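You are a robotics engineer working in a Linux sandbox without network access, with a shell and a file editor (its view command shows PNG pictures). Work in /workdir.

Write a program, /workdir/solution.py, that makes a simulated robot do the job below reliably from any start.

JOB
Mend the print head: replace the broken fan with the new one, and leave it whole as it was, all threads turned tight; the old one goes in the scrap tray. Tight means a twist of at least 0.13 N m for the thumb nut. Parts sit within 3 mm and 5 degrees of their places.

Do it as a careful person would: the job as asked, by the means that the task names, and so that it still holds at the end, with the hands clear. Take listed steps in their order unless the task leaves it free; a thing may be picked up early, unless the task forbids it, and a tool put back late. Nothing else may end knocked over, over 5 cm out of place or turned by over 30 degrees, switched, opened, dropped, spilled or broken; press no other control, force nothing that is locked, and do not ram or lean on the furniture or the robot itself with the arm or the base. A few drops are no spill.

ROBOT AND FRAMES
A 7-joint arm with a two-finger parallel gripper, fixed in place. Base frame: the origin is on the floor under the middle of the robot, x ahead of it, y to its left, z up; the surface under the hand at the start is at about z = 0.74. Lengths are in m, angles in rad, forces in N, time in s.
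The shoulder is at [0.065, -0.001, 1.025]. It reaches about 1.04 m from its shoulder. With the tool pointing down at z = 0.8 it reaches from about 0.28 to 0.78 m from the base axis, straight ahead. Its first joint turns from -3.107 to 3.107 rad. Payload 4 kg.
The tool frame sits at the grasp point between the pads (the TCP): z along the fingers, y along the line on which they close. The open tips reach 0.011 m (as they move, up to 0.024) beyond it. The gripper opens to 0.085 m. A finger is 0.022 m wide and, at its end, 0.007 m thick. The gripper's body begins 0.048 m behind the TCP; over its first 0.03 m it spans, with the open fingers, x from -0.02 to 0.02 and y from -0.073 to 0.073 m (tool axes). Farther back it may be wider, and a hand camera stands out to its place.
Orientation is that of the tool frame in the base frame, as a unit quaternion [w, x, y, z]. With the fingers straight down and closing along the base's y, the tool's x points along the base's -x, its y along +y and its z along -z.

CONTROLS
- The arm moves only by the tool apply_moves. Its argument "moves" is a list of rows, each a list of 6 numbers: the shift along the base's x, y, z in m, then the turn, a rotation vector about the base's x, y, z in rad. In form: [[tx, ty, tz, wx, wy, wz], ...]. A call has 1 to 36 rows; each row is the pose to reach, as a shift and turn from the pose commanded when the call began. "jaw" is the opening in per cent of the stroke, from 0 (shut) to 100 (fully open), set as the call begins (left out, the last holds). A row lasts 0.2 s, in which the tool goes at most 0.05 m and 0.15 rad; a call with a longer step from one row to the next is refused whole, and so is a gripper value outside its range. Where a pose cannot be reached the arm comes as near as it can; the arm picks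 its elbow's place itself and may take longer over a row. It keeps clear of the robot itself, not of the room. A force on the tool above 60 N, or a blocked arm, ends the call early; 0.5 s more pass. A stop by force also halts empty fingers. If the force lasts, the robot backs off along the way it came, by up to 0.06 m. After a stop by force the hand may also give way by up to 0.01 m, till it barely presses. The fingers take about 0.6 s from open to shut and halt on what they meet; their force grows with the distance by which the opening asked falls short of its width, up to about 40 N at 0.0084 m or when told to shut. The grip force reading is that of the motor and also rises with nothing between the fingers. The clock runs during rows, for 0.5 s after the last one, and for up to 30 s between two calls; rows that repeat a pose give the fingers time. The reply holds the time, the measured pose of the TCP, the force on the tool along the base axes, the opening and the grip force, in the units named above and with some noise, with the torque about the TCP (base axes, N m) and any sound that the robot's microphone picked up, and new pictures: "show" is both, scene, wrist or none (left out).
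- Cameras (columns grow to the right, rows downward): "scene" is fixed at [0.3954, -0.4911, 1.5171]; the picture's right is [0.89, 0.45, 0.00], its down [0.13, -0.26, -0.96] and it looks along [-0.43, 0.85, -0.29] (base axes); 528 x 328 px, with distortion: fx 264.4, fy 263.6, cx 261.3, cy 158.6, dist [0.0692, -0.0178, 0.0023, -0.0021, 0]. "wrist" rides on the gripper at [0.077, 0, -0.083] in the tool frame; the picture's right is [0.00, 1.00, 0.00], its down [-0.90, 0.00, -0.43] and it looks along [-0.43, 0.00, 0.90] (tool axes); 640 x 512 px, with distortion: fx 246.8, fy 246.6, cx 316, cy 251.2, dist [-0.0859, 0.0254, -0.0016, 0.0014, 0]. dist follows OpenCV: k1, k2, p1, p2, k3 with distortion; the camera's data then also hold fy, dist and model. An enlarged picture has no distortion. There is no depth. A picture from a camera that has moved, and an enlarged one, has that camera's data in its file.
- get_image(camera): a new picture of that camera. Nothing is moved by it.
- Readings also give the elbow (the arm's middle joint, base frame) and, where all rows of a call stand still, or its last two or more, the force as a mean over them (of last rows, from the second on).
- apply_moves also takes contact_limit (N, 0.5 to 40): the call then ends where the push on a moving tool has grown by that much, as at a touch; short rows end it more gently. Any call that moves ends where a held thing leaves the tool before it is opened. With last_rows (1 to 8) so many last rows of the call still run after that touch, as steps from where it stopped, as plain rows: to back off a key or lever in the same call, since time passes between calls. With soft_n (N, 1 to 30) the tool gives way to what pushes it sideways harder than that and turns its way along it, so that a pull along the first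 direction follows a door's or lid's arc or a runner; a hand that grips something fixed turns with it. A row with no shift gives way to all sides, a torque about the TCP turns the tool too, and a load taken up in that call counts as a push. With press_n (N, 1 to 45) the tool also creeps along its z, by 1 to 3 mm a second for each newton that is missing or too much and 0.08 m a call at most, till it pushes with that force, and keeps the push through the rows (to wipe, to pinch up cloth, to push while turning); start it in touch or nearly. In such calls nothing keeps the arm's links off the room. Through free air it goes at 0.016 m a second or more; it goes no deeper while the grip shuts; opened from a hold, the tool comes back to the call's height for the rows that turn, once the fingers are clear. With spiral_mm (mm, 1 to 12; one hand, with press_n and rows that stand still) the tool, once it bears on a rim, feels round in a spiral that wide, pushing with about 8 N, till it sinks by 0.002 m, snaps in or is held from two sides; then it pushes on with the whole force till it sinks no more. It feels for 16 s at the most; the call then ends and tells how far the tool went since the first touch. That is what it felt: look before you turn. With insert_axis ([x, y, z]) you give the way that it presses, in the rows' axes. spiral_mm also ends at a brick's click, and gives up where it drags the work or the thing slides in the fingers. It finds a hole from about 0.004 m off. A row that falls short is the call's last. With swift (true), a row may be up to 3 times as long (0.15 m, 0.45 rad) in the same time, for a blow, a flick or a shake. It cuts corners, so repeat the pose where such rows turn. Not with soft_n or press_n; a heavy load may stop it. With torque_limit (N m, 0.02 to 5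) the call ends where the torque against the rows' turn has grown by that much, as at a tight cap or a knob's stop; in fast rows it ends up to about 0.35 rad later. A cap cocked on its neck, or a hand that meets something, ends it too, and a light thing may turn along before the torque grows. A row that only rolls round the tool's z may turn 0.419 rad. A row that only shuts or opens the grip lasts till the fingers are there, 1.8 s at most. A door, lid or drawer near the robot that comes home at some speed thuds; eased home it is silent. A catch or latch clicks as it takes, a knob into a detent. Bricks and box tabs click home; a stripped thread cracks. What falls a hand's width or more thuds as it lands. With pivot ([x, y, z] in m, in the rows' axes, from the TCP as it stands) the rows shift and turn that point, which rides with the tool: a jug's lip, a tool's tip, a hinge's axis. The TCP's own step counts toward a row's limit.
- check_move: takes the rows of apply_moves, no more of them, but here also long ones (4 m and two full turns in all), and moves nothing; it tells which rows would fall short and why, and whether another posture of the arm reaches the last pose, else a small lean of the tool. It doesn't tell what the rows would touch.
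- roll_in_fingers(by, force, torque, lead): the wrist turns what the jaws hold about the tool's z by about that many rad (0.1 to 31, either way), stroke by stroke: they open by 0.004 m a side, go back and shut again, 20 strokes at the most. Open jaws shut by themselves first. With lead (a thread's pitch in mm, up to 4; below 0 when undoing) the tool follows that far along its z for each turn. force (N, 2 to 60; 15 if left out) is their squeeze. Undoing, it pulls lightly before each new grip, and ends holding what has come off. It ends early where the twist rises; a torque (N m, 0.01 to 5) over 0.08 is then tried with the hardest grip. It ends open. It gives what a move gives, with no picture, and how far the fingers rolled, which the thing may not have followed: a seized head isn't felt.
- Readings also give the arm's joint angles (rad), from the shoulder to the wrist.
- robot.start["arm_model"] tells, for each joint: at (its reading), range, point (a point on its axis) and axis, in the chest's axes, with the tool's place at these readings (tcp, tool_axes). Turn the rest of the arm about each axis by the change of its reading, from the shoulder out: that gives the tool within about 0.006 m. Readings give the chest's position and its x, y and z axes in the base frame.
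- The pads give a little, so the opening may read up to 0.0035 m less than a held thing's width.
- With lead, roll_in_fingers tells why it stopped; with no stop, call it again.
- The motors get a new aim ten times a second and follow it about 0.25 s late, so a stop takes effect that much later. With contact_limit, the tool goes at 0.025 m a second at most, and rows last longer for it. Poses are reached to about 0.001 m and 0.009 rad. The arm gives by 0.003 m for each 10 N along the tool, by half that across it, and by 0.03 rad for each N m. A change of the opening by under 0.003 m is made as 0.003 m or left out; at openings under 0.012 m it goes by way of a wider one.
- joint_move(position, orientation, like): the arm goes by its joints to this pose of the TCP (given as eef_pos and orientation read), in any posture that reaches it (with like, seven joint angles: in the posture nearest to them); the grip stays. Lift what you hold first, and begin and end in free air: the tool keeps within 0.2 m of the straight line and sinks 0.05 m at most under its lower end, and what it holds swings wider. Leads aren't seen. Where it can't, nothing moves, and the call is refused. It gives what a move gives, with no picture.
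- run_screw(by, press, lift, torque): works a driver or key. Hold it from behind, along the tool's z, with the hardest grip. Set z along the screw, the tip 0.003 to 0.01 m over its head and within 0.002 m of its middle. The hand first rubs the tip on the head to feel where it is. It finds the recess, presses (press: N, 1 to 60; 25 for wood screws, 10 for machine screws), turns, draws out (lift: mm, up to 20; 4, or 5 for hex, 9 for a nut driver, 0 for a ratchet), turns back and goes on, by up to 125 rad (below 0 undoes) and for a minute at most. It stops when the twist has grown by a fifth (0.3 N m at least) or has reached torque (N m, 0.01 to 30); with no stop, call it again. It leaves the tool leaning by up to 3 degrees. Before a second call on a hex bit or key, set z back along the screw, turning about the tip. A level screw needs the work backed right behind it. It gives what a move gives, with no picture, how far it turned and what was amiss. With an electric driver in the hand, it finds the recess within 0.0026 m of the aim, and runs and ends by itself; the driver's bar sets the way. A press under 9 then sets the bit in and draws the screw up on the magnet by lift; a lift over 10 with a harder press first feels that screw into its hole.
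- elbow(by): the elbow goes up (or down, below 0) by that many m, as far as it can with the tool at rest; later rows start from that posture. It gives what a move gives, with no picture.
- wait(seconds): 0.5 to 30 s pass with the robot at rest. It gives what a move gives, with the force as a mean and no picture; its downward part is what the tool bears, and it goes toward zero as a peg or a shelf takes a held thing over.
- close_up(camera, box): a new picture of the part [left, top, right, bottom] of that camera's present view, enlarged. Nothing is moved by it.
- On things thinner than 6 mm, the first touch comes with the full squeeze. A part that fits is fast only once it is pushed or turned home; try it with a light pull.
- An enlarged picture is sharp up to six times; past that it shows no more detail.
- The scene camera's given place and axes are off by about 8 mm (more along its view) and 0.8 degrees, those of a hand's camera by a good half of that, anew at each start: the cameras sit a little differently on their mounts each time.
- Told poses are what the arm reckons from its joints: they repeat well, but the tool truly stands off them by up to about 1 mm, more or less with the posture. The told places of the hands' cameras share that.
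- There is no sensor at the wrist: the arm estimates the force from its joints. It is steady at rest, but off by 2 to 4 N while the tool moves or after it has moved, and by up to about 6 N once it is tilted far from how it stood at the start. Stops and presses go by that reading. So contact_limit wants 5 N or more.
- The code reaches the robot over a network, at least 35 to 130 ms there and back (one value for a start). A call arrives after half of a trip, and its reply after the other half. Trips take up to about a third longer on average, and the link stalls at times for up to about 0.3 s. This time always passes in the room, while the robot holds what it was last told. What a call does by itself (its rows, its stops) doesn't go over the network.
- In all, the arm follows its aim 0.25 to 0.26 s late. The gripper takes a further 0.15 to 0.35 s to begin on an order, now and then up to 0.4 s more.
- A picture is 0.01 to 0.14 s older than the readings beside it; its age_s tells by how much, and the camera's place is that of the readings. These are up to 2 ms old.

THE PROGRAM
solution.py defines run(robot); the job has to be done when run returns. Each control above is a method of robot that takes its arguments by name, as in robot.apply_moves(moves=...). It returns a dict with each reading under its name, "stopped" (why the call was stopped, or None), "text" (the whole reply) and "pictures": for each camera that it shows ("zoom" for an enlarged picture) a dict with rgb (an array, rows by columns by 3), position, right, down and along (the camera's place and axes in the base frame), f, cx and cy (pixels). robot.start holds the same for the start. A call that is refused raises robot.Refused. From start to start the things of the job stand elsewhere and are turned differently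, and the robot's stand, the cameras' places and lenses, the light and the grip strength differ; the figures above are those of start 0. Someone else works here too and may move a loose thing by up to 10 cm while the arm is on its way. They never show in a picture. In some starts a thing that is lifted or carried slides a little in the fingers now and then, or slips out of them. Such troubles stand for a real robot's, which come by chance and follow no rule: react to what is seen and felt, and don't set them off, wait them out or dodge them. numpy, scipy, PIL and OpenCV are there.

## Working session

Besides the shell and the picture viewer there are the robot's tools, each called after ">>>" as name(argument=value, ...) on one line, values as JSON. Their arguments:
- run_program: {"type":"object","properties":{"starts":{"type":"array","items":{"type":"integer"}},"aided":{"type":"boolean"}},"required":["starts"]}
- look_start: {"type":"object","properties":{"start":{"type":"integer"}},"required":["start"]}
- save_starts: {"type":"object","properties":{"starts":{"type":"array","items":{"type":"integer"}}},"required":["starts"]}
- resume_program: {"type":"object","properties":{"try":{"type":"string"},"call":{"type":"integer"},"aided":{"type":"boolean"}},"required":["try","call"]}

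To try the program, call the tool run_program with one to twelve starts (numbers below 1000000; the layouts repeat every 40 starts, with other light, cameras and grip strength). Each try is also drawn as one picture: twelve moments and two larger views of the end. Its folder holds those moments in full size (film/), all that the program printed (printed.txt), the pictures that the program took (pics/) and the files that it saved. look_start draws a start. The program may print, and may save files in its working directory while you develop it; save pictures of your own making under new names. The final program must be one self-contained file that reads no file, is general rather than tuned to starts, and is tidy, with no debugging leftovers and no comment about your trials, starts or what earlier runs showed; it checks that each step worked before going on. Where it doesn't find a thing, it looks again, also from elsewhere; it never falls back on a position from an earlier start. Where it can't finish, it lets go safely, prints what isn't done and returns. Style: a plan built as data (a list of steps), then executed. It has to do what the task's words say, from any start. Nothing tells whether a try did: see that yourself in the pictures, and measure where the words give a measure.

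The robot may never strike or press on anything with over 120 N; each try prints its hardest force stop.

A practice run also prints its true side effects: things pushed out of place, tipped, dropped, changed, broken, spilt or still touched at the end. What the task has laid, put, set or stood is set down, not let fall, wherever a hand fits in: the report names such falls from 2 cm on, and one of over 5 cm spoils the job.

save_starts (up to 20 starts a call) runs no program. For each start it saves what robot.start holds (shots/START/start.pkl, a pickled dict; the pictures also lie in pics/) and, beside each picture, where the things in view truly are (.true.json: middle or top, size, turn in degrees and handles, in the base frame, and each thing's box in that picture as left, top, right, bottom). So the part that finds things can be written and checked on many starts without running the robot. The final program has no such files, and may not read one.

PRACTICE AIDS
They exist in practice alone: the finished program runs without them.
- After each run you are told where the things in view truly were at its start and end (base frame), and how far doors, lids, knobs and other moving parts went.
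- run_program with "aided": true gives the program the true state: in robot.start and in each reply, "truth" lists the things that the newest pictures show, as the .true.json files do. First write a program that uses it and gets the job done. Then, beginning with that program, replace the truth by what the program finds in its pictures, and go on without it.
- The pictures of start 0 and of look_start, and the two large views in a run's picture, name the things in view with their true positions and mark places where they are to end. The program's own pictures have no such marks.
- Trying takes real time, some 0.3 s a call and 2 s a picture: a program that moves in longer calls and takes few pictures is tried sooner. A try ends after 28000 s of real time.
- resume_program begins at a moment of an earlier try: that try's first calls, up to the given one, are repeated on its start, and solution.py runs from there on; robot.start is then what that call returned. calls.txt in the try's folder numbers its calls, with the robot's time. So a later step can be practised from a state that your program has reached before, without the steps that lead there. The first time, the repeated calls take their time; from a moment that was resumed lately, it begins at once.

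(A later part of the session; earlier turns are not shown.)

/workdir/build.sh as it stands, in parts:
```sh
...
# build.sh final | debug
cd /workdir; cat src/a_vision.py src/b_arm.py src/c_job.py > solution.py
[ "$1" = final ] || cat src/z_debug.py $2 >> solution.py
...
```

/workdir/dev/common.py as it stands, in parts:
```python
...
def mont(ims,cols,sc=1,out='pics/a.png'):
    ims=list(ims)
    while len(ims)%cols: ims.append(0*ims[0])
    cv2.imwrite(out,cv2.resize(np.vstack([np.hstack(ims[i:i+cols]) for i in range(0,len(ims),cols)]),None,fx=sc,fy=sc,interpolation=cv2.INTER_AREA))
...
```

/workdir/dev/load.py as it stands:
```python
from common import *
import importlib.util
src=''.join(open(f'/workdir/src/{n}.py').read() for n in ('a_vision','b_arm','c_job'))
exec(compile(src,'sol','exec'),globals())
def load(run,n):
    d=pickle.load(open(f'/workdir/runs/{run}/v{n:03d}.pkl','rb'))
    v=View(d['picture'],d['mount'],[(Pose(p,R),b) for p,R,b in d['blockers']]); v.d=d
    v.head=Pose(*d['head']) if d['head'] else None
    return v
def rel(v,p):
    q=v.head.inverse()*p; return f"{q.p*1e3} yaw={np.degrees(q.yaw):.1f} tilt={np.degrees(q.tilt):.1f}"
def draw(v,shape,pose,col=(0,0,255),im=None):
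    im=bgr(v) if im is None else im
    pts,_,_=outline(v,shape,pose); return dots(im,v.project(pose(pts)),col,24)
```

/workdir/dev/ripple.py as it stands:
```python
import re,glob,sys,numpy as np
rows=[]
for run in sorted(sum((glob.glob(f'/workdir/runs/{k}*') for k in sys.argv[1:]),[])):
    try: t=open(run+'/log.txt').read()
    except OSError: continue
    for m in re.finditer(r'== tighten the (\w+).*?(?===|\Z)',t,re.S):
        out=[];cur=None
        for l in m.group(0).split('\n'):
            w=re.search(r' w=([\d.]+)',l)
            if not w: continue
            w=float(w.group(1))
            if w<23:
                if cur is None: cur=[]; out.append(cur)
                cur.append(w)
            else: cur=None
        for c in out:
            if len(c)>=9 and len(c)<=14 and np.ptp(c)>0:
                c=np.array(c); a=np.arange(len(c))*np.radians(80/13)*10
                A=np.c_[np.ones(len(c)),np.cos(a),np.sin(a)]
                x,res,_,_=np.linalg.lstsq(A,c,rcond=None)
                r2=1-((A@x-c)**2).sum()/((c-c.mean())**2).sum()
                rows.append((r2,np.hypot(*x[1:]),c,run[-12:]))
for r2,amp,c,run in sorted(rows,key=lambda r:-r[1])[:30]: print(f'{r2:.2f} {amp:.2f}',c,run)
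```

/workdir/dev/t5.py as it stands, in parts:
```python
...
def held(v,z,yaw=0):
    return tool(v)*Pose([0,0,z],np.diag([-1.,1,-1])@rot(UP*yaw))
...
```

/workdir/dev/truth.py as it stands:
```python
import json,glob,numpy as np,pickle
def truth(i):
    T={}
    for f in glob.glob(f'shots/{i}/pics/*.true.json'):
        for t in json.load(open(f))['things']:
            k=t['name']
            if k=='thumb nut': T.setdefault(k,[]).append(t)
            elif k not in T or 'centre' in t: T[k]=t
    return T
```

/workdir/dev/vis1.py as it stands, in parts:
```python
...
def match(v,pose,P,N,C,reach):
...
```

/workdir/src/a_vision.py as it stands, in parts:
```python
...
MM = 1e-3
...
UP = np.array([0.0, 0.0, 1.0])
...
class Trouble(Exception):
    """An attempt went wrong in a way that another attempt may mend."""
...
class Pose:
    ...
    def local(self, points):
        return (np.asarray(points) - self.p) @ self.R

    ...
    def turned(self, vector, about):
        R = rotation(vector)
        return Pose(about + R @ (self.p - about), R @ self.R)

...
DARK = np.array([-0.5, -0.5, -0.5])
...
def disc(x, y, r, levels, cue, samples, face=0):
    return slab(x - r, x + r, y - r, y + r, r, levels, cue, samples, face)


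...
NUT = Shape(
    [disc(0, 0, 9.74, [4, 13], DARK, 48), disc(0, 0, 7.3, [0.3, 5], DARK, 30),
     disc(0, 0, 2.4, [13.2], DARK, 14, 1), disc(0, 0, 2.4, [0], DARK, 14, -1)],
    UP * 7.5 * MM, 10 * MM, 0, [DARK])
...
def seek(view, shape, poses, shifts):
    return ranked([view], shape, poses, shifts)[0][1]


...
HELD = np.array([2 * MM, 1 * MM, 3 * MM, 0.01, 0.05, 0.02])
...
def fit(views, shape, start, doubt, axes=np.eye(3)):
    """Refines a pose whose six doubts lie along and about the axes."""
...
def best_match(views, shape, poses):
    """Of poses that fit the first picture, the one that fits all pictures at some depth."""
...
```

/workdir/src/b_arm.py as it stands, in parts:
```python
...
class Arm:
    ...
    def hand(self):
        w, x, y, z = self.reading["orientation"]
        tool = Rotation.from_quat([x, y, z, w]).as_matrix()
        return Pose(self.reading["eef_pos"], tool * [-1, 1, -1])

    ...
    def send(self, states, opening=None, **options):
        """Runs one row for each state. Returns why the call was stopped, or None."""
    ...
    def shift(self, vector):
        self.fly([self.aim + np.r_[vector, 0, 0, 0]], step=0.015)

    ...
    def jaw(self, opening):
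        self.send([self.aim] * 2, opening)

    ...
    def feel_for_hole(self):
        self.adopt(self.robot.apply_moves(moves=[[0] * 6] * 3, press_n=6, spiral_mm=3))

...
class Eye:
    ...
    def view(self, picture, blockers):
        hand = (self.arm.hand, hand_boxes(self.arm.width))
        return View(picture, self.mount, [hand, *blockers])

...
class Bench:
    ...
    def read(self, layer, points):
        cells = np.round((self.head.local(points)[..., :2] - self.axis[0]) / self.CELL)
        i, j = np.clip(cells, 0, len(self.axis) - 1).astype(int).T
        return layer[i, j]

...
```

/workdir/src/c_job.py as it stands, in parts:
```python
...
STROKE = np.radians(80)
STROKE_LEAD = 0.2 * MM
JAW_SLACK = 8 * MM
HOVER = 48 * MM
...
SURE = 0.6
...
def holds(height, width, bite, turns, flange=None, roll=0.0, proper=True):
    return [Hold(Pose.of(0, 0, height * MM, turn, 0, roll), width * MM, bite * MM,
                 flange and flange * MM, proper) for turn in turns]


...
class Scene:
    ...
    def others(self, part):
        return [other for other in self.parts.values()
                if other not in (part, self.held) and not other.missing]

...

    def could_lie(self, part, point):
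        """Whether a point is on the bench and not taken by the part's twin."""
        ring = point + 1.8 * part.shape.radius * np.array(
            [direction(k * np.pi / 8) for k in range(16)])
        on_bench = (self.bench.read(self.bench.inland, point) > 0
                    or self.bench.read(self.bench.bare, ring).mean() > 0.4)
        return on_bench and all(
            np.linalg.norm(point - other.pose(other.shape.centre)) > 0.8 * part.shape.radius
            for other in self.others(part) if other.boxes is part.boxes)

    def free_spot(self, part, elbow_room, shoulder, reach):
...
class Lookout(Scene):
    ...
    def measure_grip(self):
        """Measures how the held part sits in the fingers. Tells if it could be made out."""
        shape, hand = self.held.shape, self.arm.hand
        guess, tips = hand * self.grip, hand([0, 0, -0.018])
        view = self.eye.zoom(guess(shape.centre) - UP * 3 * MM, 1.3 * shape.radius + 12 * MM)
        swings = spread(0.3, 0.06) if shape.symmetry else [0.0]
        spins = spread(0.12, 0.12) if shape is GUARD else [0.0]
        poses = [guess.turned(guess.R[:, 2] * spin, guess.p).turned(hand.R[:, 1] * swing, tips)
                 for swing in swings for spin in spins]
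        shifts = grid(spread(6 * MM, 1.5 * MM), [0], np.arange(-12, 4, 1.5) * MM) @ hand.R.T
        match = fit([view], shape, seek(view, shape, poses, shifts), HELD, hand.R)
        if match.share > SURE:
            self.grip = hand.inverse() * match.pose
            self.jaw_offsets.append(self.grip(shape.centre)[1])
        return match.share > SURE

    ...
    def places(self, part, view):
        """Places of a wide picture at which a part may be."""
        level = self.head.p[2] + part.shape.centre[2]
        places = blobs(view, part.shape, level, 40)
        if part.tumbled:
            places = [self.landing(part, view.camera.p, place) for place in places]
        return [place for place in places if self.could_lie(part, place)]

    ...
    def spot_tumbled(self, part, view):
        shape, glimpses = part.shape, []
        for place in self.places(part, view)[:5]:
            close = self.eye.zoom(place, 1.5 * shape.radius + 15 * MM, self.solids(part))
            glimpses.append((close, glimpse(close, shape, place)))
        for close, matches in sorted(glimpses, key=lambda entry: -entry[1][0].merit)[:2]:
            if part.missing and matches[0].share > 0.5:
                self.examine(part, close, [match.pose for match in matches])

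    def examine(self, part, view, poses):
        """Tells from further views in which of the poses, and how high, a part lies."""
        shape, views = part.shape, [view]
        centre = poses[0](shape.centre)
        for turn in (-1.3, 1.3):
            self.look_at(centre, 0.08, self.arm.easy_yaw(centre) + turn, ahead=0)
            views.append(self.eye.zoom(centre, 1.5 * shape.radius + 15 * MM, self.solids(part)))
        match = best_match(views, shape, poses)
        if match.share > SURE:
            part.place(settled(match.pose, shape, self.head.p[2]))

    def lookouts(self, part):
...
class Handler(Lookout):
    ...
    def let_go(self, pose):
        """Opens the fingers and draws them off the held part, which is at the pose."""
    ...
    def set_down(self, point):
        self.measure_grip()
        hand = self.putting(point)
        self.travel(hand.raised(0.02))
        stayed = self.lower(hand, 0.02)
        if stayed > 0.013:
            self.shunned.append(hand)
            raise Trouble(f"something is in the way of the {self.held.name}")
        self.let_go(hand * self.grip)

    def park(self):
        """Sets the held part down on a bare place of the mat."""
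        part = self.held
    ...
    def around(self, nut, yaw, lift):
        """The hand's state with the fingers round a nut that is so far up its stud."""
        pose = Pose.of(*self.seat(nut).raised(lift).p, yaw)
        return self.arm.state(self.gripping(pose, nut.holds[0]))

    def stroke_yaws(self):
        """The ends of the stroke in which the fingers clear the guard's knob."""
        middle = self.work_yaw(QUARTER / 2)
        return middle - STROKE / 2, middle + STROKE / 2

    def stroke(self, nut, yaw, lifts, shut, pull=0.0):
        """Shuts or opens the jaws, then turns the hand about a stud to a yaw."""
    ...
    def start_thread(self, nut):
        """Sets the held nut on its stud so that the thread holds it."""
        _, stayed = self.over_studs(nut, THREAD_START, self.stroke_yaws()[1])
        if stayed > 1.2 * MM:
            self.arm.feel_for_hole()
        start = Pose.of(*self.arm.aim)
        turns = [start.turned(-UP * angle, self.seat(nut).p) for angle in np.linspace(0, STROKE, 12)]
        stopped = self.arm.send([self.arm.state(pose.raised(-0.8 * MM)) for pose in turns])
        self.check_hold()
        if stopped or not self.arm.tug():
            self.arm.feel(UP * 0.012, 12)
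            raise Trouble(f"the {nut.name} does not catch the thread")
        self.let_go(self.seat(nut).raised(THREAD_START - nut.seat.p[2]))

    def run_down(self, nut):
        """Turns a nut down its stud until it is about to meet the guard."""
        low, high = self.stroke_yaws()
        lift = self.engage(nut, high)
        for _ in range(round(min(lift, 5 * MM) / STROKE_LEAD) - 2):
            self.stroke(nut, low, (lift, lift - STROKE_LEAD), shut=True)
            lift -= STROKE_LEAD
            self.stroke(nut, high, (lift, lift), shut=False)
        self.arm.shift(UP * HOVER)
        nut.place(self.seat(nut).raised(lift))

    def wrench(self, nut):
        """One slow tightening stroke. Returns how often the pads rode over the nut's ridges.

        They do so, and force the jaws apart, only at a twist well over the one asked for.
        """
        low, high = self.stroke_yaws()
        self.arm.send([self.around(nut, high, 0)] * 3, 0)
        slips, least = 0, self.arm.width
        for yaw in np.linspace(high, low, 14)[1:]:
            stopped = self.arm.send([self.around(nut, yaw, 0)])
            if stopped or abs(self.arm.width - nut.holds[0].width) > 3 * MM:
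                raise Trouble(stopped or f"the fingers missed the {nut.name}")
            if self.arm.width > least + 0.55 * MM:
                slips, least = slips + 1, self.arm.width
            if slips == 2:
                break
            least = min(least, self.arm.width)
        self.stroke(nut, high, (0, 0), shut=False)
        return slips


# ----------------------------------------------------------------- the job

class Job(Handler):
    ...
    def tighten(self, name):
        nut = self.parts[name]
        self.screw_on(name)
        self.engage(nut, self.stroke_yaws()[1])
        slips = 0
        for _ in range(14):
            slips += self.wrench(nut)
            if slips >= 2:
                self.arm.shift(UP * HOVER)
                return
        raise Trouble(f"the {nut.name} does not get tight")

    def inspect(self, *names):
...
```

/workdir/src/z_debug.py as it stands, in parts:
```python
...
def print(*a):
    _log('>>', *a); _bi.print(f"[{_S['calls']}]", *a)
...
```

```bash
cd /workdir && cat dev/common.py | head -40; cat > dev/t11.py <<'EOF'
from load import *
vs=[load('020_start10',n) for n in (65,68,69,70)]
h=vs[0].head
start=h*Pose.of(-.1152,-.0342,.0106,np.radians(51.4),np.radians(90))
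def mk(rc,zk,zt,rk=9.74):
    return Shape([disc(0,0,rk,[zk,zt],DARK,48),disc(0,0,rc,[0.1,zk+1],DARK,30),disc(0,0,2.4,[zt+.1],DARK,14,1),disc(0,0,2.4,[0],DARK,14,-1)],UP*7.5*MM,10*MM,0,[DARK])
res=[]
for rc in (6.4,6.7,7,7.3):
  for zk in (2.5,3,3.5,4):
    for zt in (12,12.5,13,13.5):
        s=mk(rc,zk,zt)
        best=max((fit(vs,s,p,LOOSE) for p in (start,start.turned(UP*np.pi,start(NUT.centre)))),key=lambda m:m.merit)
        res.append((best.merit,best.share,rc,zk,zt,best.pose))
res.sort(key=lambda r:-r[0])
for r in res[:10]: print(r[:5],rel(vs[0],r[5]))
m=fit(vs,NUT,res[0][5],LOOSE); print('old',m.merit,m.share)
s=mk(*res[0][2:5])
mont([draw(v,s,res[0][5]) for v in vs],2,1.0)
EOF
cd dev && python3 t11.py
```

```text
import sys,pickle,glob,time; sys.path[:0]=['/workdir/src','/workdir/dev']
import numpy as np, cv2
np.set_printoptions(precision=2,suppress=True,linewidth=170)
from truth import truth
def mont(ims,cols,sc=1,out='pics/a.png'):
    ims=list(ims)
    while len(ims)%cols: ims.append(0*ims[0])
    cv2.imwrite(out,cv2.resize(np.vstack([np.hstack(ims[i:i+cols]) for i in range(0,len(ims),cols)]),None,fx=sc,fy=sc,interpolation=cv2.INTER_AREA))
def bgr(v): return np.clip(np.exp(v.image)-12,0,255).astype(np.uint8)[:,:,::-1].copy()
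def dots(im,uv,col=(0,0,255),r=16):
    for q in uv: cv2.circle(im,tuple(np.int32(np.clip(q,-1e4,1e4)*16)),r,col,-1,cv2.LINE_AA,4)
    return im
def handof(S,r):
    q=r['orientation']; return S.Pose(r['eef_pos'],S.Rotation.from_quat([*q[1:],q[0]]).as_matrix()@np.diag([-1.,1,-1]))
(np.float64(-43.999999999999986), np.float64(0.22040816326530613), 6.7, 3, 12.5) [-116.2   -34.58   15.32] yaw=50.5 tilt=105.9
(np.float64(-45.79999999999999), np.float64(0.21074380165289255), 7.3, 2.5, 12.5) [-116.24  -34.41   15.01] yaw=50.9 tilt=104.7
(np.float64(-46.399999999999984), np.float64(0.21138211382113822), 6.4, 2.5, 12.5) [-114.72  -35.85   15.23] yaw=52.5 tilt=105.7
(np.float64(-46.79999999999998), np.float64(0.21052631578947367), 7.3, 3, 12) [-116.13  -34.47   14.94] yaw=50.8 tilt=104.6
(np.float64(-46.999999999999986), np.float64(0.20816326530612245), 7.3, 2.5, 13.5) [-116.24  -34.41   15.03] yaw=51.2 tilt=104.6
(np.float64(-47.999999999999986), np.float64(0.20408163265306123), 7.3, 2.5, 13) [-116.21  -34.42   15.  ] yaw=51.1 tilt=104.6
(np.float64(-47.999999999999986), np.float64(0.208), 7.3, 3, 13) [-116.24  -34.41   14.93] yaw=51.2 tilt=105.0
(np.float64(-48.19999999999999), np.float64(0.2056451612903226), 6.4, 3, 13.5) [-114.83  -35.75   15.25] yaw=56.2 tilt=105.2
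(np.float64(-48.19999999999999), np.float64(0.20164609053497942), 6.7, 3, 12) [-116.38  -34.38   15.22] yaw=49.2 tilt=105.6
(np.float64(-48.19999999999999), np.float64(0.20164609053497942), 7, 2.5, 13.5) [-116.1   -34.6    15.27] yaw=52.8 tilt=104.8
old -52.79999999999998 0.1862348178137652
```

View /workdir/pics/a.png

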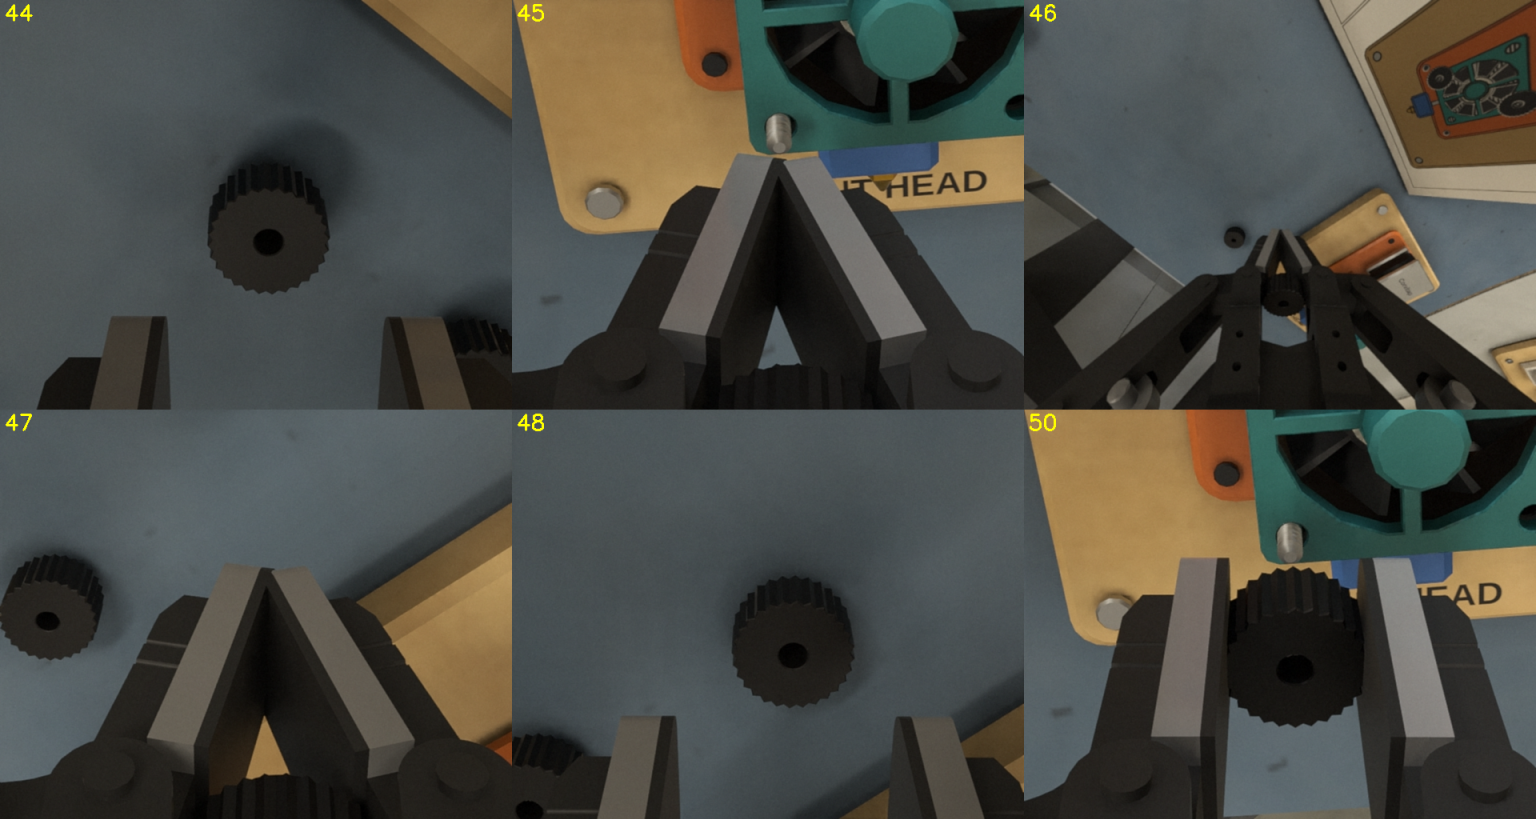

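```bash
cd /workdir && sed -i "s|^start=.*|start=Pose(*vs[3].d['parts']['rear nut'][:2])|" dev/t11.py && python3 dev/t11.py
```

```text
(np.float64(130.99999999999997), np.float64(0.9458333333333333), 6.7, 3, 13) [-115.23  -34.26   10.58] yaw=-128.3 tilt=90.3
(np.float64(129.39999999999998), np.float64(0.9529914529914529), 7, 3, 13) [-115.25  -34.29   10.54] yaw=-128.4 tilt=90.5
(np.float64(127.79999999999998), np.float64(0.9259259259259259), 6.4, 3, 13) [-115.07  -34.31   10.88] yaw=-128.7 tilt=90.7
(np.float64(127.39999999999998), np.float64(0.9330543933054394), 6.7, 3.5, 13) [-115.17  -34.24   10.69] yaw=-128.1 tilt=90.0
(np.float64(125.39999999999998), np.float64(0.9246861924686193), 7, 2.5, 12.5) [-115.28  -34.59   10.72] yaw=-129.1 tilt=90.0
(np.float64(123.99999999999997), np.float64(0.9276595744680851), 7.3, 2.5, 12.5) [-115.29  -34.65   10.6 ] yaw=-129.0 tilt=89.7
(np.float64(123.79999999999998), np.float64(0.9094650205761317), 6.4, 3, 12.5) [-115.04  -34.59   10.83] yaw=-129.7 tilt=90.0
(np.float64(122.39999999999996), np.float64(0.9121338912133892), 6.4, 3.5, 13) [-115.02  -34.28   10.86] yaw=-128.6 tilt=90.3
(np.float64(121.19999999999999), np.float64(0.9113924050632911), 6.7, 2.5, 12) [-115.24  -34.93   10.59] yaw=-130.3 tilt=89.3
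(np.float64(119.99999999999997), np.float64(0.9), 6.7, 2.5, 12.5) [-115.16  -34.58   10.75] yaw=-129.7 tilt=90.3
old 97.79999999999998 0.8197424892703863
```

View /workdir/pics/a.png

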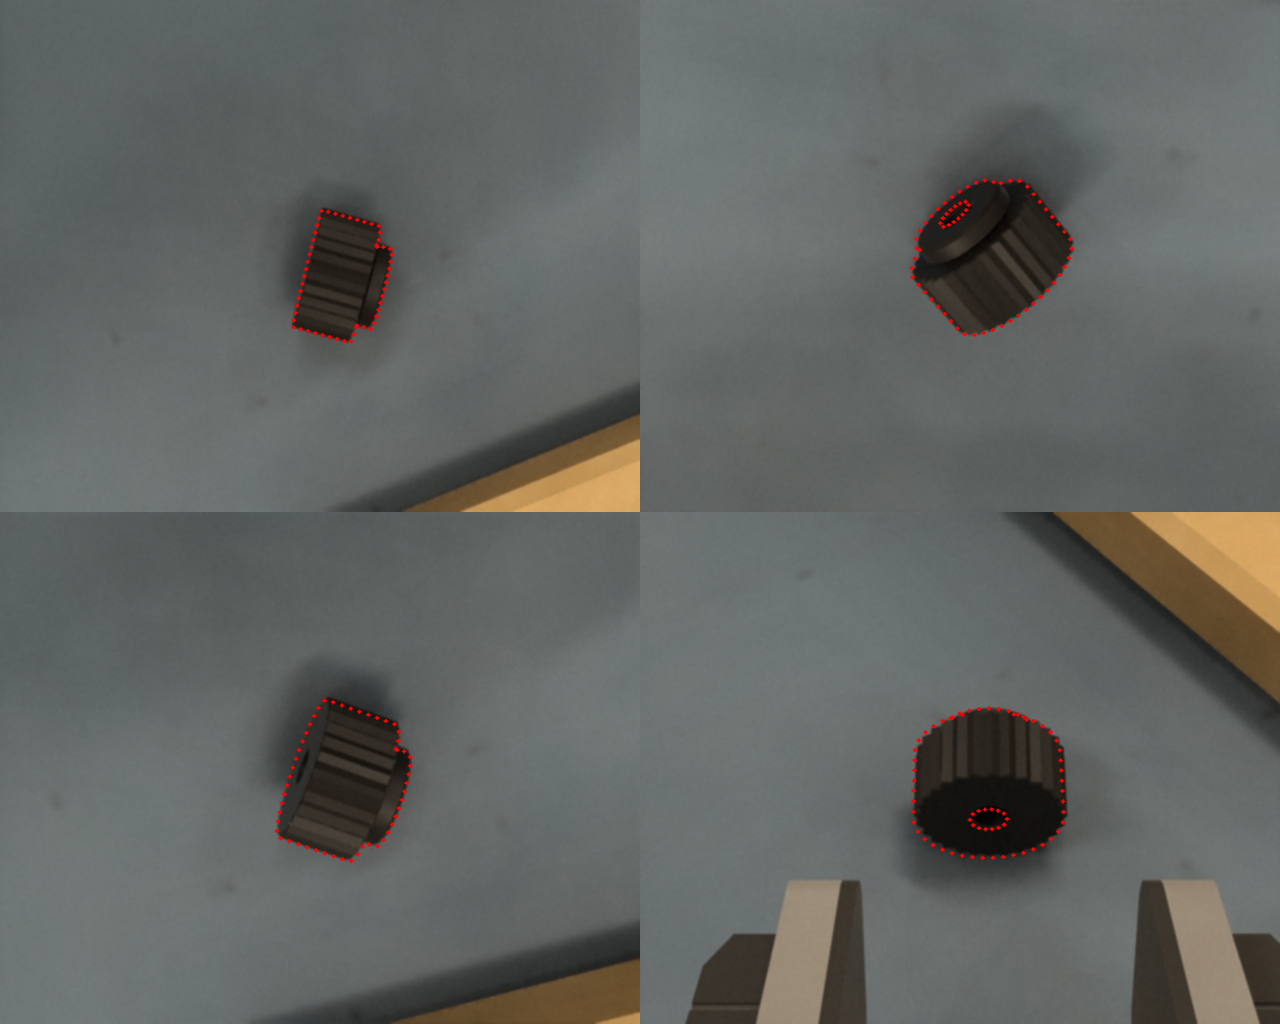

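```bash
cd /workdir && cat > dev/t12.py <<'EOF'
from load import *
import re
def mk(rc,zk,zt,rk=9.74):
    return Shape([disc(0,0,rk,[zk,zt],DARK,48),disc(0,0,rc,[0.1,zk+1],DARK,30),disc(0,0,2.4,[zt+.1],DARK,14,1),disc(0,0,2.4,[0],DARK,14,-1)],UP*7.5*MM,10*MM,0,[DARK])
models=[NUT,mk(6.8,3,13),mk(6.8,3.1,13,9.85)]
for run in ('020_start10','020_start2','020_start24','020_start35','020_start36','020_start9'):
    for l in open(f'runs/{run}/log.txt'):
        m=re.match(r'\s+fit v(\d+) NUT share=([\d.]+) \[(.*?)\] yaw=(\S+) tilt=(\S+)$',l.rstrip())
        if not m or float(m[2])<0.7 or float(m[5])>3: continue
        p=np.array(m[3].split(),float)
        v=load(run,int(m[1])); g=v.head*Pose.of(*p*MM)
        tr=[v.head.local(t['centre'])*1e3 for t in v.d['truth'] if t['name']=='thumb nut']
        tr=min(tr,key=lambda t:np.linalg.norm(t[:2]-p[:2]))
        out=[]
        for s in models:
            f=fit([v],s,g,THREADED if p[2]>50 else LYING); q=v.head.local(f.pose.p)*1e3
            out.append(f'{f.share:.2f} {q-tr+[0,0,6.5]}')
        print(run[4:],m[1],f'{tr[2]-6.5:.1f}',' | '.join(out))
EOF
python3 dev/t12.py
```

```text
start10 014 63.6 0.97 [-0.18  0.47  0.21] | 0.95 [-0.19  0.34  0.37] | 0.90 [-0.14  0.37  0.21]
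start10 017 0.6 1.00 [-0.23  1.03 -0.33] | 1.00 [-0.53  0.79 -0.73] | 1.00 [-0.58  0.7  -0.89]
start10 018 63.6 0.87 [-0.6   0.24  0.08] | 0.84 [-0.65  0.09  0.51] | 0.85 [-0.65  0.11  1.05]
start10 021 0.6 1.00 [-0.39  0.32 -0.54] | 1.00 [-0.29  0.06 -0.77] | 0.97 [-0.26 -0.03 -1.01]
start10 047 0.6 1.00 [-0.19  0.91 -0.23] | 1.00 [-0.44  0.65 -0.53] | 0.98 [-0.52  0.57 -0.79]
start10 048 0.6 1.00 [-0.23  1.1  -0.19] | 0.98 [-0.04  0.91 -0.46] | 0.98 [ 0.04  0.83 -0.69]
start10 049 0.6 1.00 [-0.19  0.84  0.05] | 0.98 [-0.39  0.61 -0.22] | 0.98 [-0.47  0.51 -0.5 ]
start10 051 67.6 0.97 [-0.28  0.36 -0.47] | 0.94 [-0.29  0.23 -0.39] | 0.90 [-0.26  0.26 -0.63]
start10 052 65.6 0.97 [-0.33  0.47 -1.4 ] | 0.95 [-0.3   0.36 -1.21] | 0.90 [-0.28  0.36 -1.37]
start10 053 0.6 1.00 [-0.53  0.48 -0.71] | 1.00 [-0.46  0.22 -0.93] | 1.00 [-0.45  0.19 -1.07]
start10 073 0.6 0.97 [-1.04  1.7   0.65] | 0.99 [-0.21  1.05  0.13] | 0.97 [ 0.01  0.87 -0.11]
start10 074 0.6 0.98 [0.07 1.1  0.61] | 0.98 [0.07 0.76 0.32] | 0.97 [0.04 0.72 0.15]
start10 076 67.6 0.87 [-0.67  0.13  0.23] | 0.84 [-0.7   0.01  0.39] | 0.81 [-0.76  0.05  0.23]
start10 077 64.6 0.84 [-0.79  0.11 -0.71] | 0.76 [-0.83  0.03 -0.64] | 0.84 [-0.83  0.03 -0.75]
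start10 078 65.6 0.97 [-0.26  0.48 -1.49] | 0.97 [-0.22  0.38 -1.29] | 0.95 [-0.17  0.34 -1.44]
start10 079 64.6 0.79 [-0.61  0.08 -0.41] | 0.81 [-0.71  0.04 -0.35] | 0.74 [-0.72  0.01 -0.25]
start10 082 63.6 0.98 [-0.34  0.47 -0.28] | 0.97 [-0.33  0.39 -0.27] | 0.90 [-0.28  0.37 -0.38]
start10 083 63.6 0.97 [-0.93  0.29 -0.09] | 0.90 [-0.83  0.23  0.08] | 0.90 [-0.91  0.22 -0.1 ]
start2 014 61.9 0.95 [0.66 0.73 0.77] | 0.97 [0.65 0.64 0.87] | 0.94 [0.68 0.65 0.81]
start2 017 -1.2 1.00 [0.56 1.47 1.65] | 0.98 [0.89 1.23 1.24] | 0.97 [0.92 1.2  1.04]
start2 018 61.9 0.89 [0.63 0.6  1.71] | 0.92 [0.6  0.47 2.03] | 0.89 [0.62 0.43 2.  ]
start2 042 -1.2 1.00 [0.99 1.62 1.37] | 1.00 [1.23 1.43 1.12] | 0.97 [1.25 1.35 0.95]
start2 044 65.9 1.00 [0.95 0.84 0.76] | 1.00 [0.95 0.73 0.93] | 0.95 [0.97 0.68 0.82]
start2 045 63.9 0.98 [1.06 0.82 0.43] | 0.94 [1.06 0.73 0.62] | 0.97 [1.08 0.72 0.49]
start2 072 -1.1 0.98 [ 0.49 -1.34  3.02] | 0.97 [ 0.51 -1.1   2.88] | 0.95 [ 0.5  -1.05  2.69]
start2 073 -1.1 1.00 [1.43 1.74 2.92] | 1.00 [1.42 1.5  2.69] | 0.92 [1.4  1.42 2.49]
start2 074 -1.1 1.00 [1.74 1.37 2.93] | 0.97 [1.62 1.19 2.76] | 0.97 [1.55 1.04 2.43]
start2 076 65.9 0.89 [0.65 0.61 1.58] | 0.87 [0.65 0.46 1.71] | 0.81 [0.59 0.49 1.56]
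start2 077 62.9 0.87 [0.83 0.52 1.39] | 0.84 [0.83 0.39 1.59] | 0.84 [0.8  0.38 1.55]
start2 078 63.9 0.98 [1.17 0.73 0.89] | 0.97 [1.19 0.64 1.04] | 0.92 [1.22 0.65 0.87]
start2 079 62.9 0.97 [1.07 0.84 0.5 ] | 0.94 [1.09 0.79 0.57] | 0.92 [1.1  0.8  0.49]
start2 080 62.9 0.89 [0.8  0.5  1.16] | 0.84 [0.78 0.37 1.39] | 0.79 [0.73 0.39 1.26]
start2 083 61.9 0.92 [0.89 0.8  0.38] | 0.89 [0.96 0.79 0.46] | 0.87 [0.99 0.8  0.41]
start2 084 61.9 0.98 [0.4  0.79 0.94] | 0.92 [0.5  0.74 0.97] | 0.87 [0.45 0.67 0.78]
start24 014 62.9 0.94 [1.32 0.1  0.4 ] | 0.95 [ 1.3  -0.03  0.35] | 0.95 [ 1.34 -0.07  0.33]
start24 017 -0.1 1.00 [0.76 0.97 0.58] | 1.00 [1.02 0.8  0.29] | 0.97 [1.02 0.75 0.16]
start24 018 62.9 0.82 [ 1.   -0.05  0.65] | 0.89 [ 0.94 -0.24  1.09] | 0.92 [ 0.95 -0.29  1.13]
start24 021 -0.1 1.00 [0.91 0.18 0.47] | 1.00 [1.15 0.01 0.16] | 0.97 [ 1.2  -0.05  0.04]
start24 037 -0.1 1.00 [0.94 0.46 0.76] | 1.00 [0.72 0.4  0.53] | 1.00 [0.65 0.33 0.37]
start24 039 66.9 0.98 [ 1.36 -0.04  0.43] | 0.98 [ 1.38 -0.16  0.55] | 0.95 [ 1.39 -0.21  0.39]
start24 040 63.9 0.95 [1.16 0.05 0.46] | 0.95 [ 1.18 -0.06  0.59] | 0.94 [ 1.18 -0.07  0.51]
start24 041 -0.1 1.00 [1.05 0.11 0.5 ] | 0.98 [ 1.25 -0.08  0.27] | 0.97 [ 1.28 -0.09  0.15]
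start24 043 66.9 0.90 [ 0.93 -0.09  0.76] | 0.84 [ 0.9  -0.23  0.8 ] | 0.82 [ 0.91 -0.22  0.73]
start24 044 63.9 0.84 [ 1.01 -0.24  0.66] | 0.85 [ 0.95 -0.32  0.89] | 0.85 [ 0.95 -0.34  0.75]
start24 045 62.9 0.77 [ 0.95 -0.21  0.59] | 0.74 [ 0.94 -0.3   0.76] | 0.73 [ 1.01 -0.31  0.66]
start24 046 63.9 0.97 [1.44 0.08 0.11] | 0.95 [ 1.46 -0.04  0.22] | 0.94 [ 1.47 -0.06  0.18]
start24 047 62.9 0.82 [ 1.23 -0.21  0.42] | 0.81 [ 1.24 -0.33  0.62] | 0.82 [ 1.29 -0.35  0.6 ]
start24 050 62.9 0.98 [1.22 0.06 0.21] | 0.92 [1.26 0.03 0.2 ] | 0.94 [ 1.3  -0.02  0.23]
start24 051 62.9 0.97 [0.64 0.   0.54] | 0.90 [ 0.7  -0.11  0.66] | 0.89 [ 0.68 -0.1   0.53]
start35 018 63.3 0.95 [-0.35  0.2  -0.2 ] | 0.97 [-0.38  0.04 -0.1 ] | 0.95 [-0.3   0.03 -0.21]
start35 021 0.3 1.00 [-0.73 -0.66  0.22] | 1.00 [-0.45 -0.77 -0.11] | 0.98 [-0.33 -0.79 -0.33]
start35 022 63.3 0.82 [-0.86 -0.02 -0.47] | 0.82 [-0.94 -0.17 -0.02] | 0.89 [-0.95 -0.21 -0.04]
start35 025 0.3 1.00 [-0.28  0.    0.28] | 1.00 [-0.56 -0.23 -0.12] | 0.98 [-0.6  -0.29 -0.24]
start35 041 0.3 1.00 [-0.68 -0.63  0.19] | 0.98 [-0.46 -0.8  -0.07] | 1.00 [-0.38 -0.83 -0.25]
start35 043 67.3 1.00 [-0.3   0.19 -0.03] | 0.97 [-0.31  0.02  0.23] | 0.90 [-0.35 -0.01  0.  ]
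start35 044 64.3 0.94 [-0.3   0.19  0.48] | 0.89 [-0.3   0.08  0.46] | 0.89 [-0.23  0.09  0.26]
start35 045 64.3 0.95 [-0.06  0.06 -0.81] | 0.92 [-0.03 -0.04 -0.75] | 0.89 [-0.03 -0.05 -0.95]
start35 046 0.3 1.00 [-0.49  0.33  0.12] | 1.00 [-0.41  0.14 -0.07] | 0.98 [-0.34 -0.03 -0.38]
start35 048 67.3 0.87 [-0.61 -0.16  0.07] | 0.89 [-0.6  -0.26  0.2 ] | 0.85 [-0.64 -0.27  0.06]
start35 049 64.3 0.82 [-0.62 -0.17  0.01] | 0.82 [-0.67 -0.25  0.2 ] | 0.82 [-0.68 -0.27  0.12]
start35 050 64.3 0.92 [-0.32  0.06 -1.05] | 0.90 [-0.3  -0.   -0.98] | 0.90 [-0.3  -0.04 -1.15]
start35 051 64.3 0.84 [-0.46 -0.15 -0.33] | 0.81 [-0.54 -0.24  0.  ] | 0.77 [-0.55 -0.27 -0.06]
start35 054 63.3 0.98 [-0.3   0.17 -0.64] | 0.95 [-0.22  0.09 -0.53] | 0.92 [-0.13  0.12 -0.63]
start35 055 63.3 0.98 [-0.85  0.03 -0.25] | 0.97 [-0.78 -0.03 -0.17] | 0.95 [-0.78 -0.04 -0.28]
start36 014 63.5 0.95 [ 0.47  0.76 -0.27] | 0.94 [ 0.45  0.61 -0.13] | 0.92 [ 0.51  0.61 -0.23]
start36 017 0.5 1.00 [ 0.81 -0.04 -0.14] | 0.98 [ 1.08 -0.17 -0.34] | 1.00 [ 1.09 -0.23 -0.48]
start36 018 63.5 0.82 [ 0.38  0.07 -0.96] | 0.79 [ 0.36 -0.04 -0.7 ] | 0.84 [ 0.26 -0.06 -0.6 ]
start36 044 0.5 0.98 [1.07 0.47 0.18] | 1.00 [ 0.86  0.27 -0.13] | 0.98 [ 0.81  0.25 -0.31]
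start36 048 0.4 1.00 [ 1.06 -0.26 -0.13] | 0.98 [ 1.35 -0.47 -0.54] | 0.97 [ 1.42 -0.48 -0.65]
start36 049 0.4 0.98 [ 0.85 -0.2   0.01] | 0.97 [ 0.66 -0.33 -0.23] | 0.95 [ 0.6  -0.37 -0.4 ]
start36 051 67.5 0.98 [ 0.46  0.58 -0.22] | 0.95 [ 0.48  0.49 -0.15] | 0.92 [ 0.48  0.46 -0.41]
start36 052 64.5 0.97 [0.5  0.74 0.17] | 0.94 [0.49 0.63 0.22] | 0.90 [0.58 0.65 0.03]
start36 053 0.5 1.00 [ 0.76  0.38 -0.17] | 1.00 [ 0.96  0.24 -0.38] | 1.00 [ 1.04  0.19 -0.58]
start36 055 67.5 0.87 [ 0.22  0.22 -0.51] | 0.84 [ 0.25  0.06 -0.43] | 0.82 [ 0.24  0.04 -0.57]
start36 056 65.5 0.82 [ 0.07  0.03 -1.22] | 0.82 [ 0.12 -0.02 -1.17] | 0.76 [ 0.04 -0.03 -1.3 ]
start36 057 64.5 0.98 [0.61 0.74 0.08] | 0.95 [0.61 0.62 0.1 ] | 0.92 [ 0.71  0.65 -0.05]
start36 058 65.5 0.82 [ 0.43  0.05 -1.22] | 0.79 [ 0.47  0.01 -1.1 ] | 0.76 [ 0.42 -0.02 -1.22]
start36 061 63.5 0.90 [ 0.37  0.59 -0.05] | 0.92 [0.42 0.54 0.06] | 0.87 [ 0.45  0.53 -0.04]
start36 062 63.5 0.97 [ 0.23  0.05 -0.25] | 0.94 [ 0.36 -0.01 -0.12] | 0.94 [ 0.3  -0.03 -0.23]
start9 017 63.0 0.97 [0.03 0.55 0.27] | 0.95 [0.   0.42 0.33] | 0.94 [0.05 0.42 0.2 ]
start9 020 -0.1 0.98 [0.01 0.29 0.47] | 1.00 [-0.2   0.12  0.19] | 1.00 [-0.31  0.02 -0.09]
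start9 021 63.0 0.81 [ 0.41  0.4  -0.32] | 0.82 [0.3  0.29 0.22] | 0.84 [0.27 0.25 0.3 ]
start9 024 -0.1 1.00 [-0.1   0.5   0.22] | 0.98 [-0.11  0.26 -0.01] | 0.98 [-0.1   0.08 -0.3 ]
start9 040 -0.1 1.00 [-0.17  0.45  0.26] | 1.00 [0.02 0.25 0.03] | 0.98 [ 0.07  0.16 -0.18]
start9 041 -0.1 1.00 [-0.08  0.27  0.54] | 0.98 [-0.3   0.    0.16] | 1.00 [-0.33 -0.04 -0.01]
start9 044 67.0 0.98 [0.18 0.42 0.04] | 0.97 [0.18 0.37 0.02] | 0.95 [ 0.24  0.35 -0.19]
start9 045 65.0 0.98 [ 0.16  0.42 -0.6 ] | 0.95 [ 0.2   0.34 -0.61] | 0.85 [ 0.27  0.37 -0.84]
start9 046 -0.1 1.00 [0.05 0.6  0.39] | 1.00 [0.06 0.27 0.09] | 0.97 [ 0.08  0.13 -0.15]
start9 047 -0.1 1.00 [0.03 0.28 0.26] | 0.98 [0.21 0.11 0.06] | 0.97 [ 0.27  0.03 -0.2 ]
start9 048 -0.1 1.00 [-0.17  0.39  0.4 ] | 1.00 [-0.31  0.19  0.19] | 1.00 [-0.38  0.05 -0.08]
start9 049 -0.1 1.00 [0.   0.49 0.58] | 0.98 [0.01 0.14 0.24] | 1.00 [-0.   -0.01 -0.02]
start9 050 -0.1 1.00 [0.13 0.37 0.51] | 1.00 [-0.04  0.19  0.26] | 0.97 [-0.1   0.11  0.04]
start9 052 67.0 0.92 [0.49 0.38 0.14] | 0.89 [0.53 0.3  0.27] | 0.87 [0.47 0.27 0.18]
start9 053 65.0 0.87 [ 0.15  0.37 -0.78] | 0.87 [ 0.16  0.31 -0.72] | 0.81 [ 0.19  0.29 -0.89]
start9 054 65.0 1.00 [ 0.19  0.53 -0.56] | 0.97 [ 0.2   0.42 -0.52] | 0.94 [ 0.27  0.41 -0.74]
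start9 055 65.0 0.82 [ 0.32  0.39 -0.97] | 0.81 [ 0.32  0.33 -0.92] | 0.79 [ 0.34  0.29 -1.08]
start9 058 63.0 0.95 [ 0.31  0.58 -0.26] | 0.95 [ 0.38  0.51 -0.13] | 0.94 [ 0.39  0.56 -0.3 ]
start9 059 63.0 0.97 [0.1  0.65 0.19] | 0.92 [0.17 0.55 0.37] | 0.89 [0.12 0.55 0.2 ]
```

```bash
cd /workdir && cp -r src src_v2 && python3 - <<'EOF'
import re
def sub(path,a,b):
    t=open(path).read(); assert t.count(a)==1,(a,t.count(a)); open(path,'w').write(t.replace(a,b))
V,A,J='src/a_vision.py','src/b_arm.py','src/c_job.py'
sub(V,"""    [disc(0, 0, 9.74, [4, 13], DARK, 48), disc(0, 0, 7.3, [0.3, 5], DARK, 30),
     disc(0, 0, 2.4, [13.2], DARK, 14, 1), disc(0, 0, 2.4, [0], DARK, 14, -1)],""",
"""    [disc(0, 0, 9.74, [3, 13], DARK, 48), disc(0, 0, 6.8, [0.1, 4], DARK, 30),
     disc(0, 0, 2.4, [13.1], DARK, 14, 1), disc(0, 0, 2.4, [0], DARK, 14, -1)],""")
sub(J,"""STROKE_LEAD = 0.2 * MM
""","""STROKE_LEAD = 0.8 * MM * STROKE / (2 * np.pi)
NUT_RIDGES = 10
""")
sub(J,'''    def could_lie(self, part, point):
        """Whether a point is on the bench and not taken by the part's twin."""
''','''    def could_lie(self, part, eye, point):
        """Whether a point is on the bench, and the part's twin is not in line with it."""
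        sight = (point - eye) / np.linalg.norm(point - eye)
''')
sub(J,'''        return on_bench and all(
            np.linalg.norm(point - other.pose(other.shape.centre)) > 0.8 * part.shape.radius
            for other in self.others(part) if other.boxes is part.boxes)
''','''        twins = [other.pose(other.shape.centre) for other in self.others(part)
                 if other.boxes is part.boxes]
        return on_bench and all(np.linalg.norm(np.cross(twin - eye, sight)) > 0.8 * part.shape.radius
                                for twin in twins)
''')
sub(J,"if self.could_lie(part, place)]","if self.could_lie(part, view.camera.p, place)]")
sub(J,"for place in self.places(part, view)[:5]:","for place in self.places(part, view)[:8]:")
sub(J,'''        match = best_match(views, shape, poses)
        if match.share > SURE:
''','''        match = best_match(views, shape, poses)
        centre = match.pose(shape.centre)
        if match.share > SURE and self.could_lie(part, centre + UP, centre):
''')
sub(J,'''        match = fit([view], shape, seek(view, shape, poses, shifts), HELD, hand.R)
''','''        match = max((fit([view], shape, start, HELD, hand.R)
                     for start in (guess, seek(view, shape, poses, shifts))),
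                    key=lambda match: match.merit)
''')
sub(J,'''            raise Trouble(f"something is in the way of the {self.held.name}")
        self.let_go(hand * self.grip)
''','''            raise Trouble(f"something is in the way of the {self.held.name}")
        # The squeeze is eased first: a part that has ridden up between the pads slides down them.
        self.arm.jaw(self.arm.width)
        self.let_go(hand * self.grip)
''')
sub(J,"if stayed > 1.2 * MM:\n            self.arm.feel_for_hole()","if stayed > 0.8 * MM:\n            self.arm.feel_for_hole()")
sub(J,"for _ in range(round(min(lift, 5 * MM) / STROKE_LEAD) - 2):","for _ in range(int(min(lift, 5 * MM) / STROKE_LEAD)):")
t=open(J).read()
a=t.index("    def wrench(self, nut):"); b=t.index("# ----------------------------------------------------------------- the job")
t=t[:a]+'''    def wrench(self, nut):
        """One slow tightening stroke. Tells if the nut stood still all through it.

        The pads then ride over its ridges, which forces the jaws apart at even
        intervals and takes a twist well over the one asked for.
        """
        low, high = self.stroke_yaws()
        yaws, widths = np.linspace(high, low, 13), []
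        self.arm.send([self.around(nut, high, 0)] * 2, 0)
        for yaw in yaws:
            stopped = self.arm.send([self.around(nut, yaw, 0)])
            if stopped or abs(self.arm.width - nut.holds[0].width) > 3 * MM:
                raise Trouble(stopped or f"the fingers missed the {nut.name}")
            widths.append(self.arm.width)
        self.stroke(nut, high, (0, 0), shut=False)
        waves = np.c_[np.ones(len(yaws)), np.cos(NUT_RIDGES * yaws), np.sin(NUT_RIDGES * yaws)]
        ripple = waves @ np.linalg.lstsq(waves, widths, rcond=None)[0]
        return np.ptp(ripple) > 0.5 * MM and np.std(widths - ripple) < 0.6 * np.std(ripple)


'''+t[b:]
open(J,'w').write(t)
sub(J,'''        slips = 0
        for _ in range(14):
            slips += self.wrench(nut)
            if slips >= 2:
                self.arm.shift(UP * HOVER)
                return
        raise Trouble(f"the {nut.name} does not get tight")
''','''        if not any(self.wrench(nut) for _ in range(16)):
            raise Trouble(f"the {nut.name} does not get tight")
        self.arm.shift(UP * HOVER)
''')
EOF
sed -i 's/np.radians(80\/13)\*10/np.radians(80\/(len(c)-2))*10/' dev/ripple.py
./build.sh debug dev/drop.py
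```

```text
1660 solution.py
```

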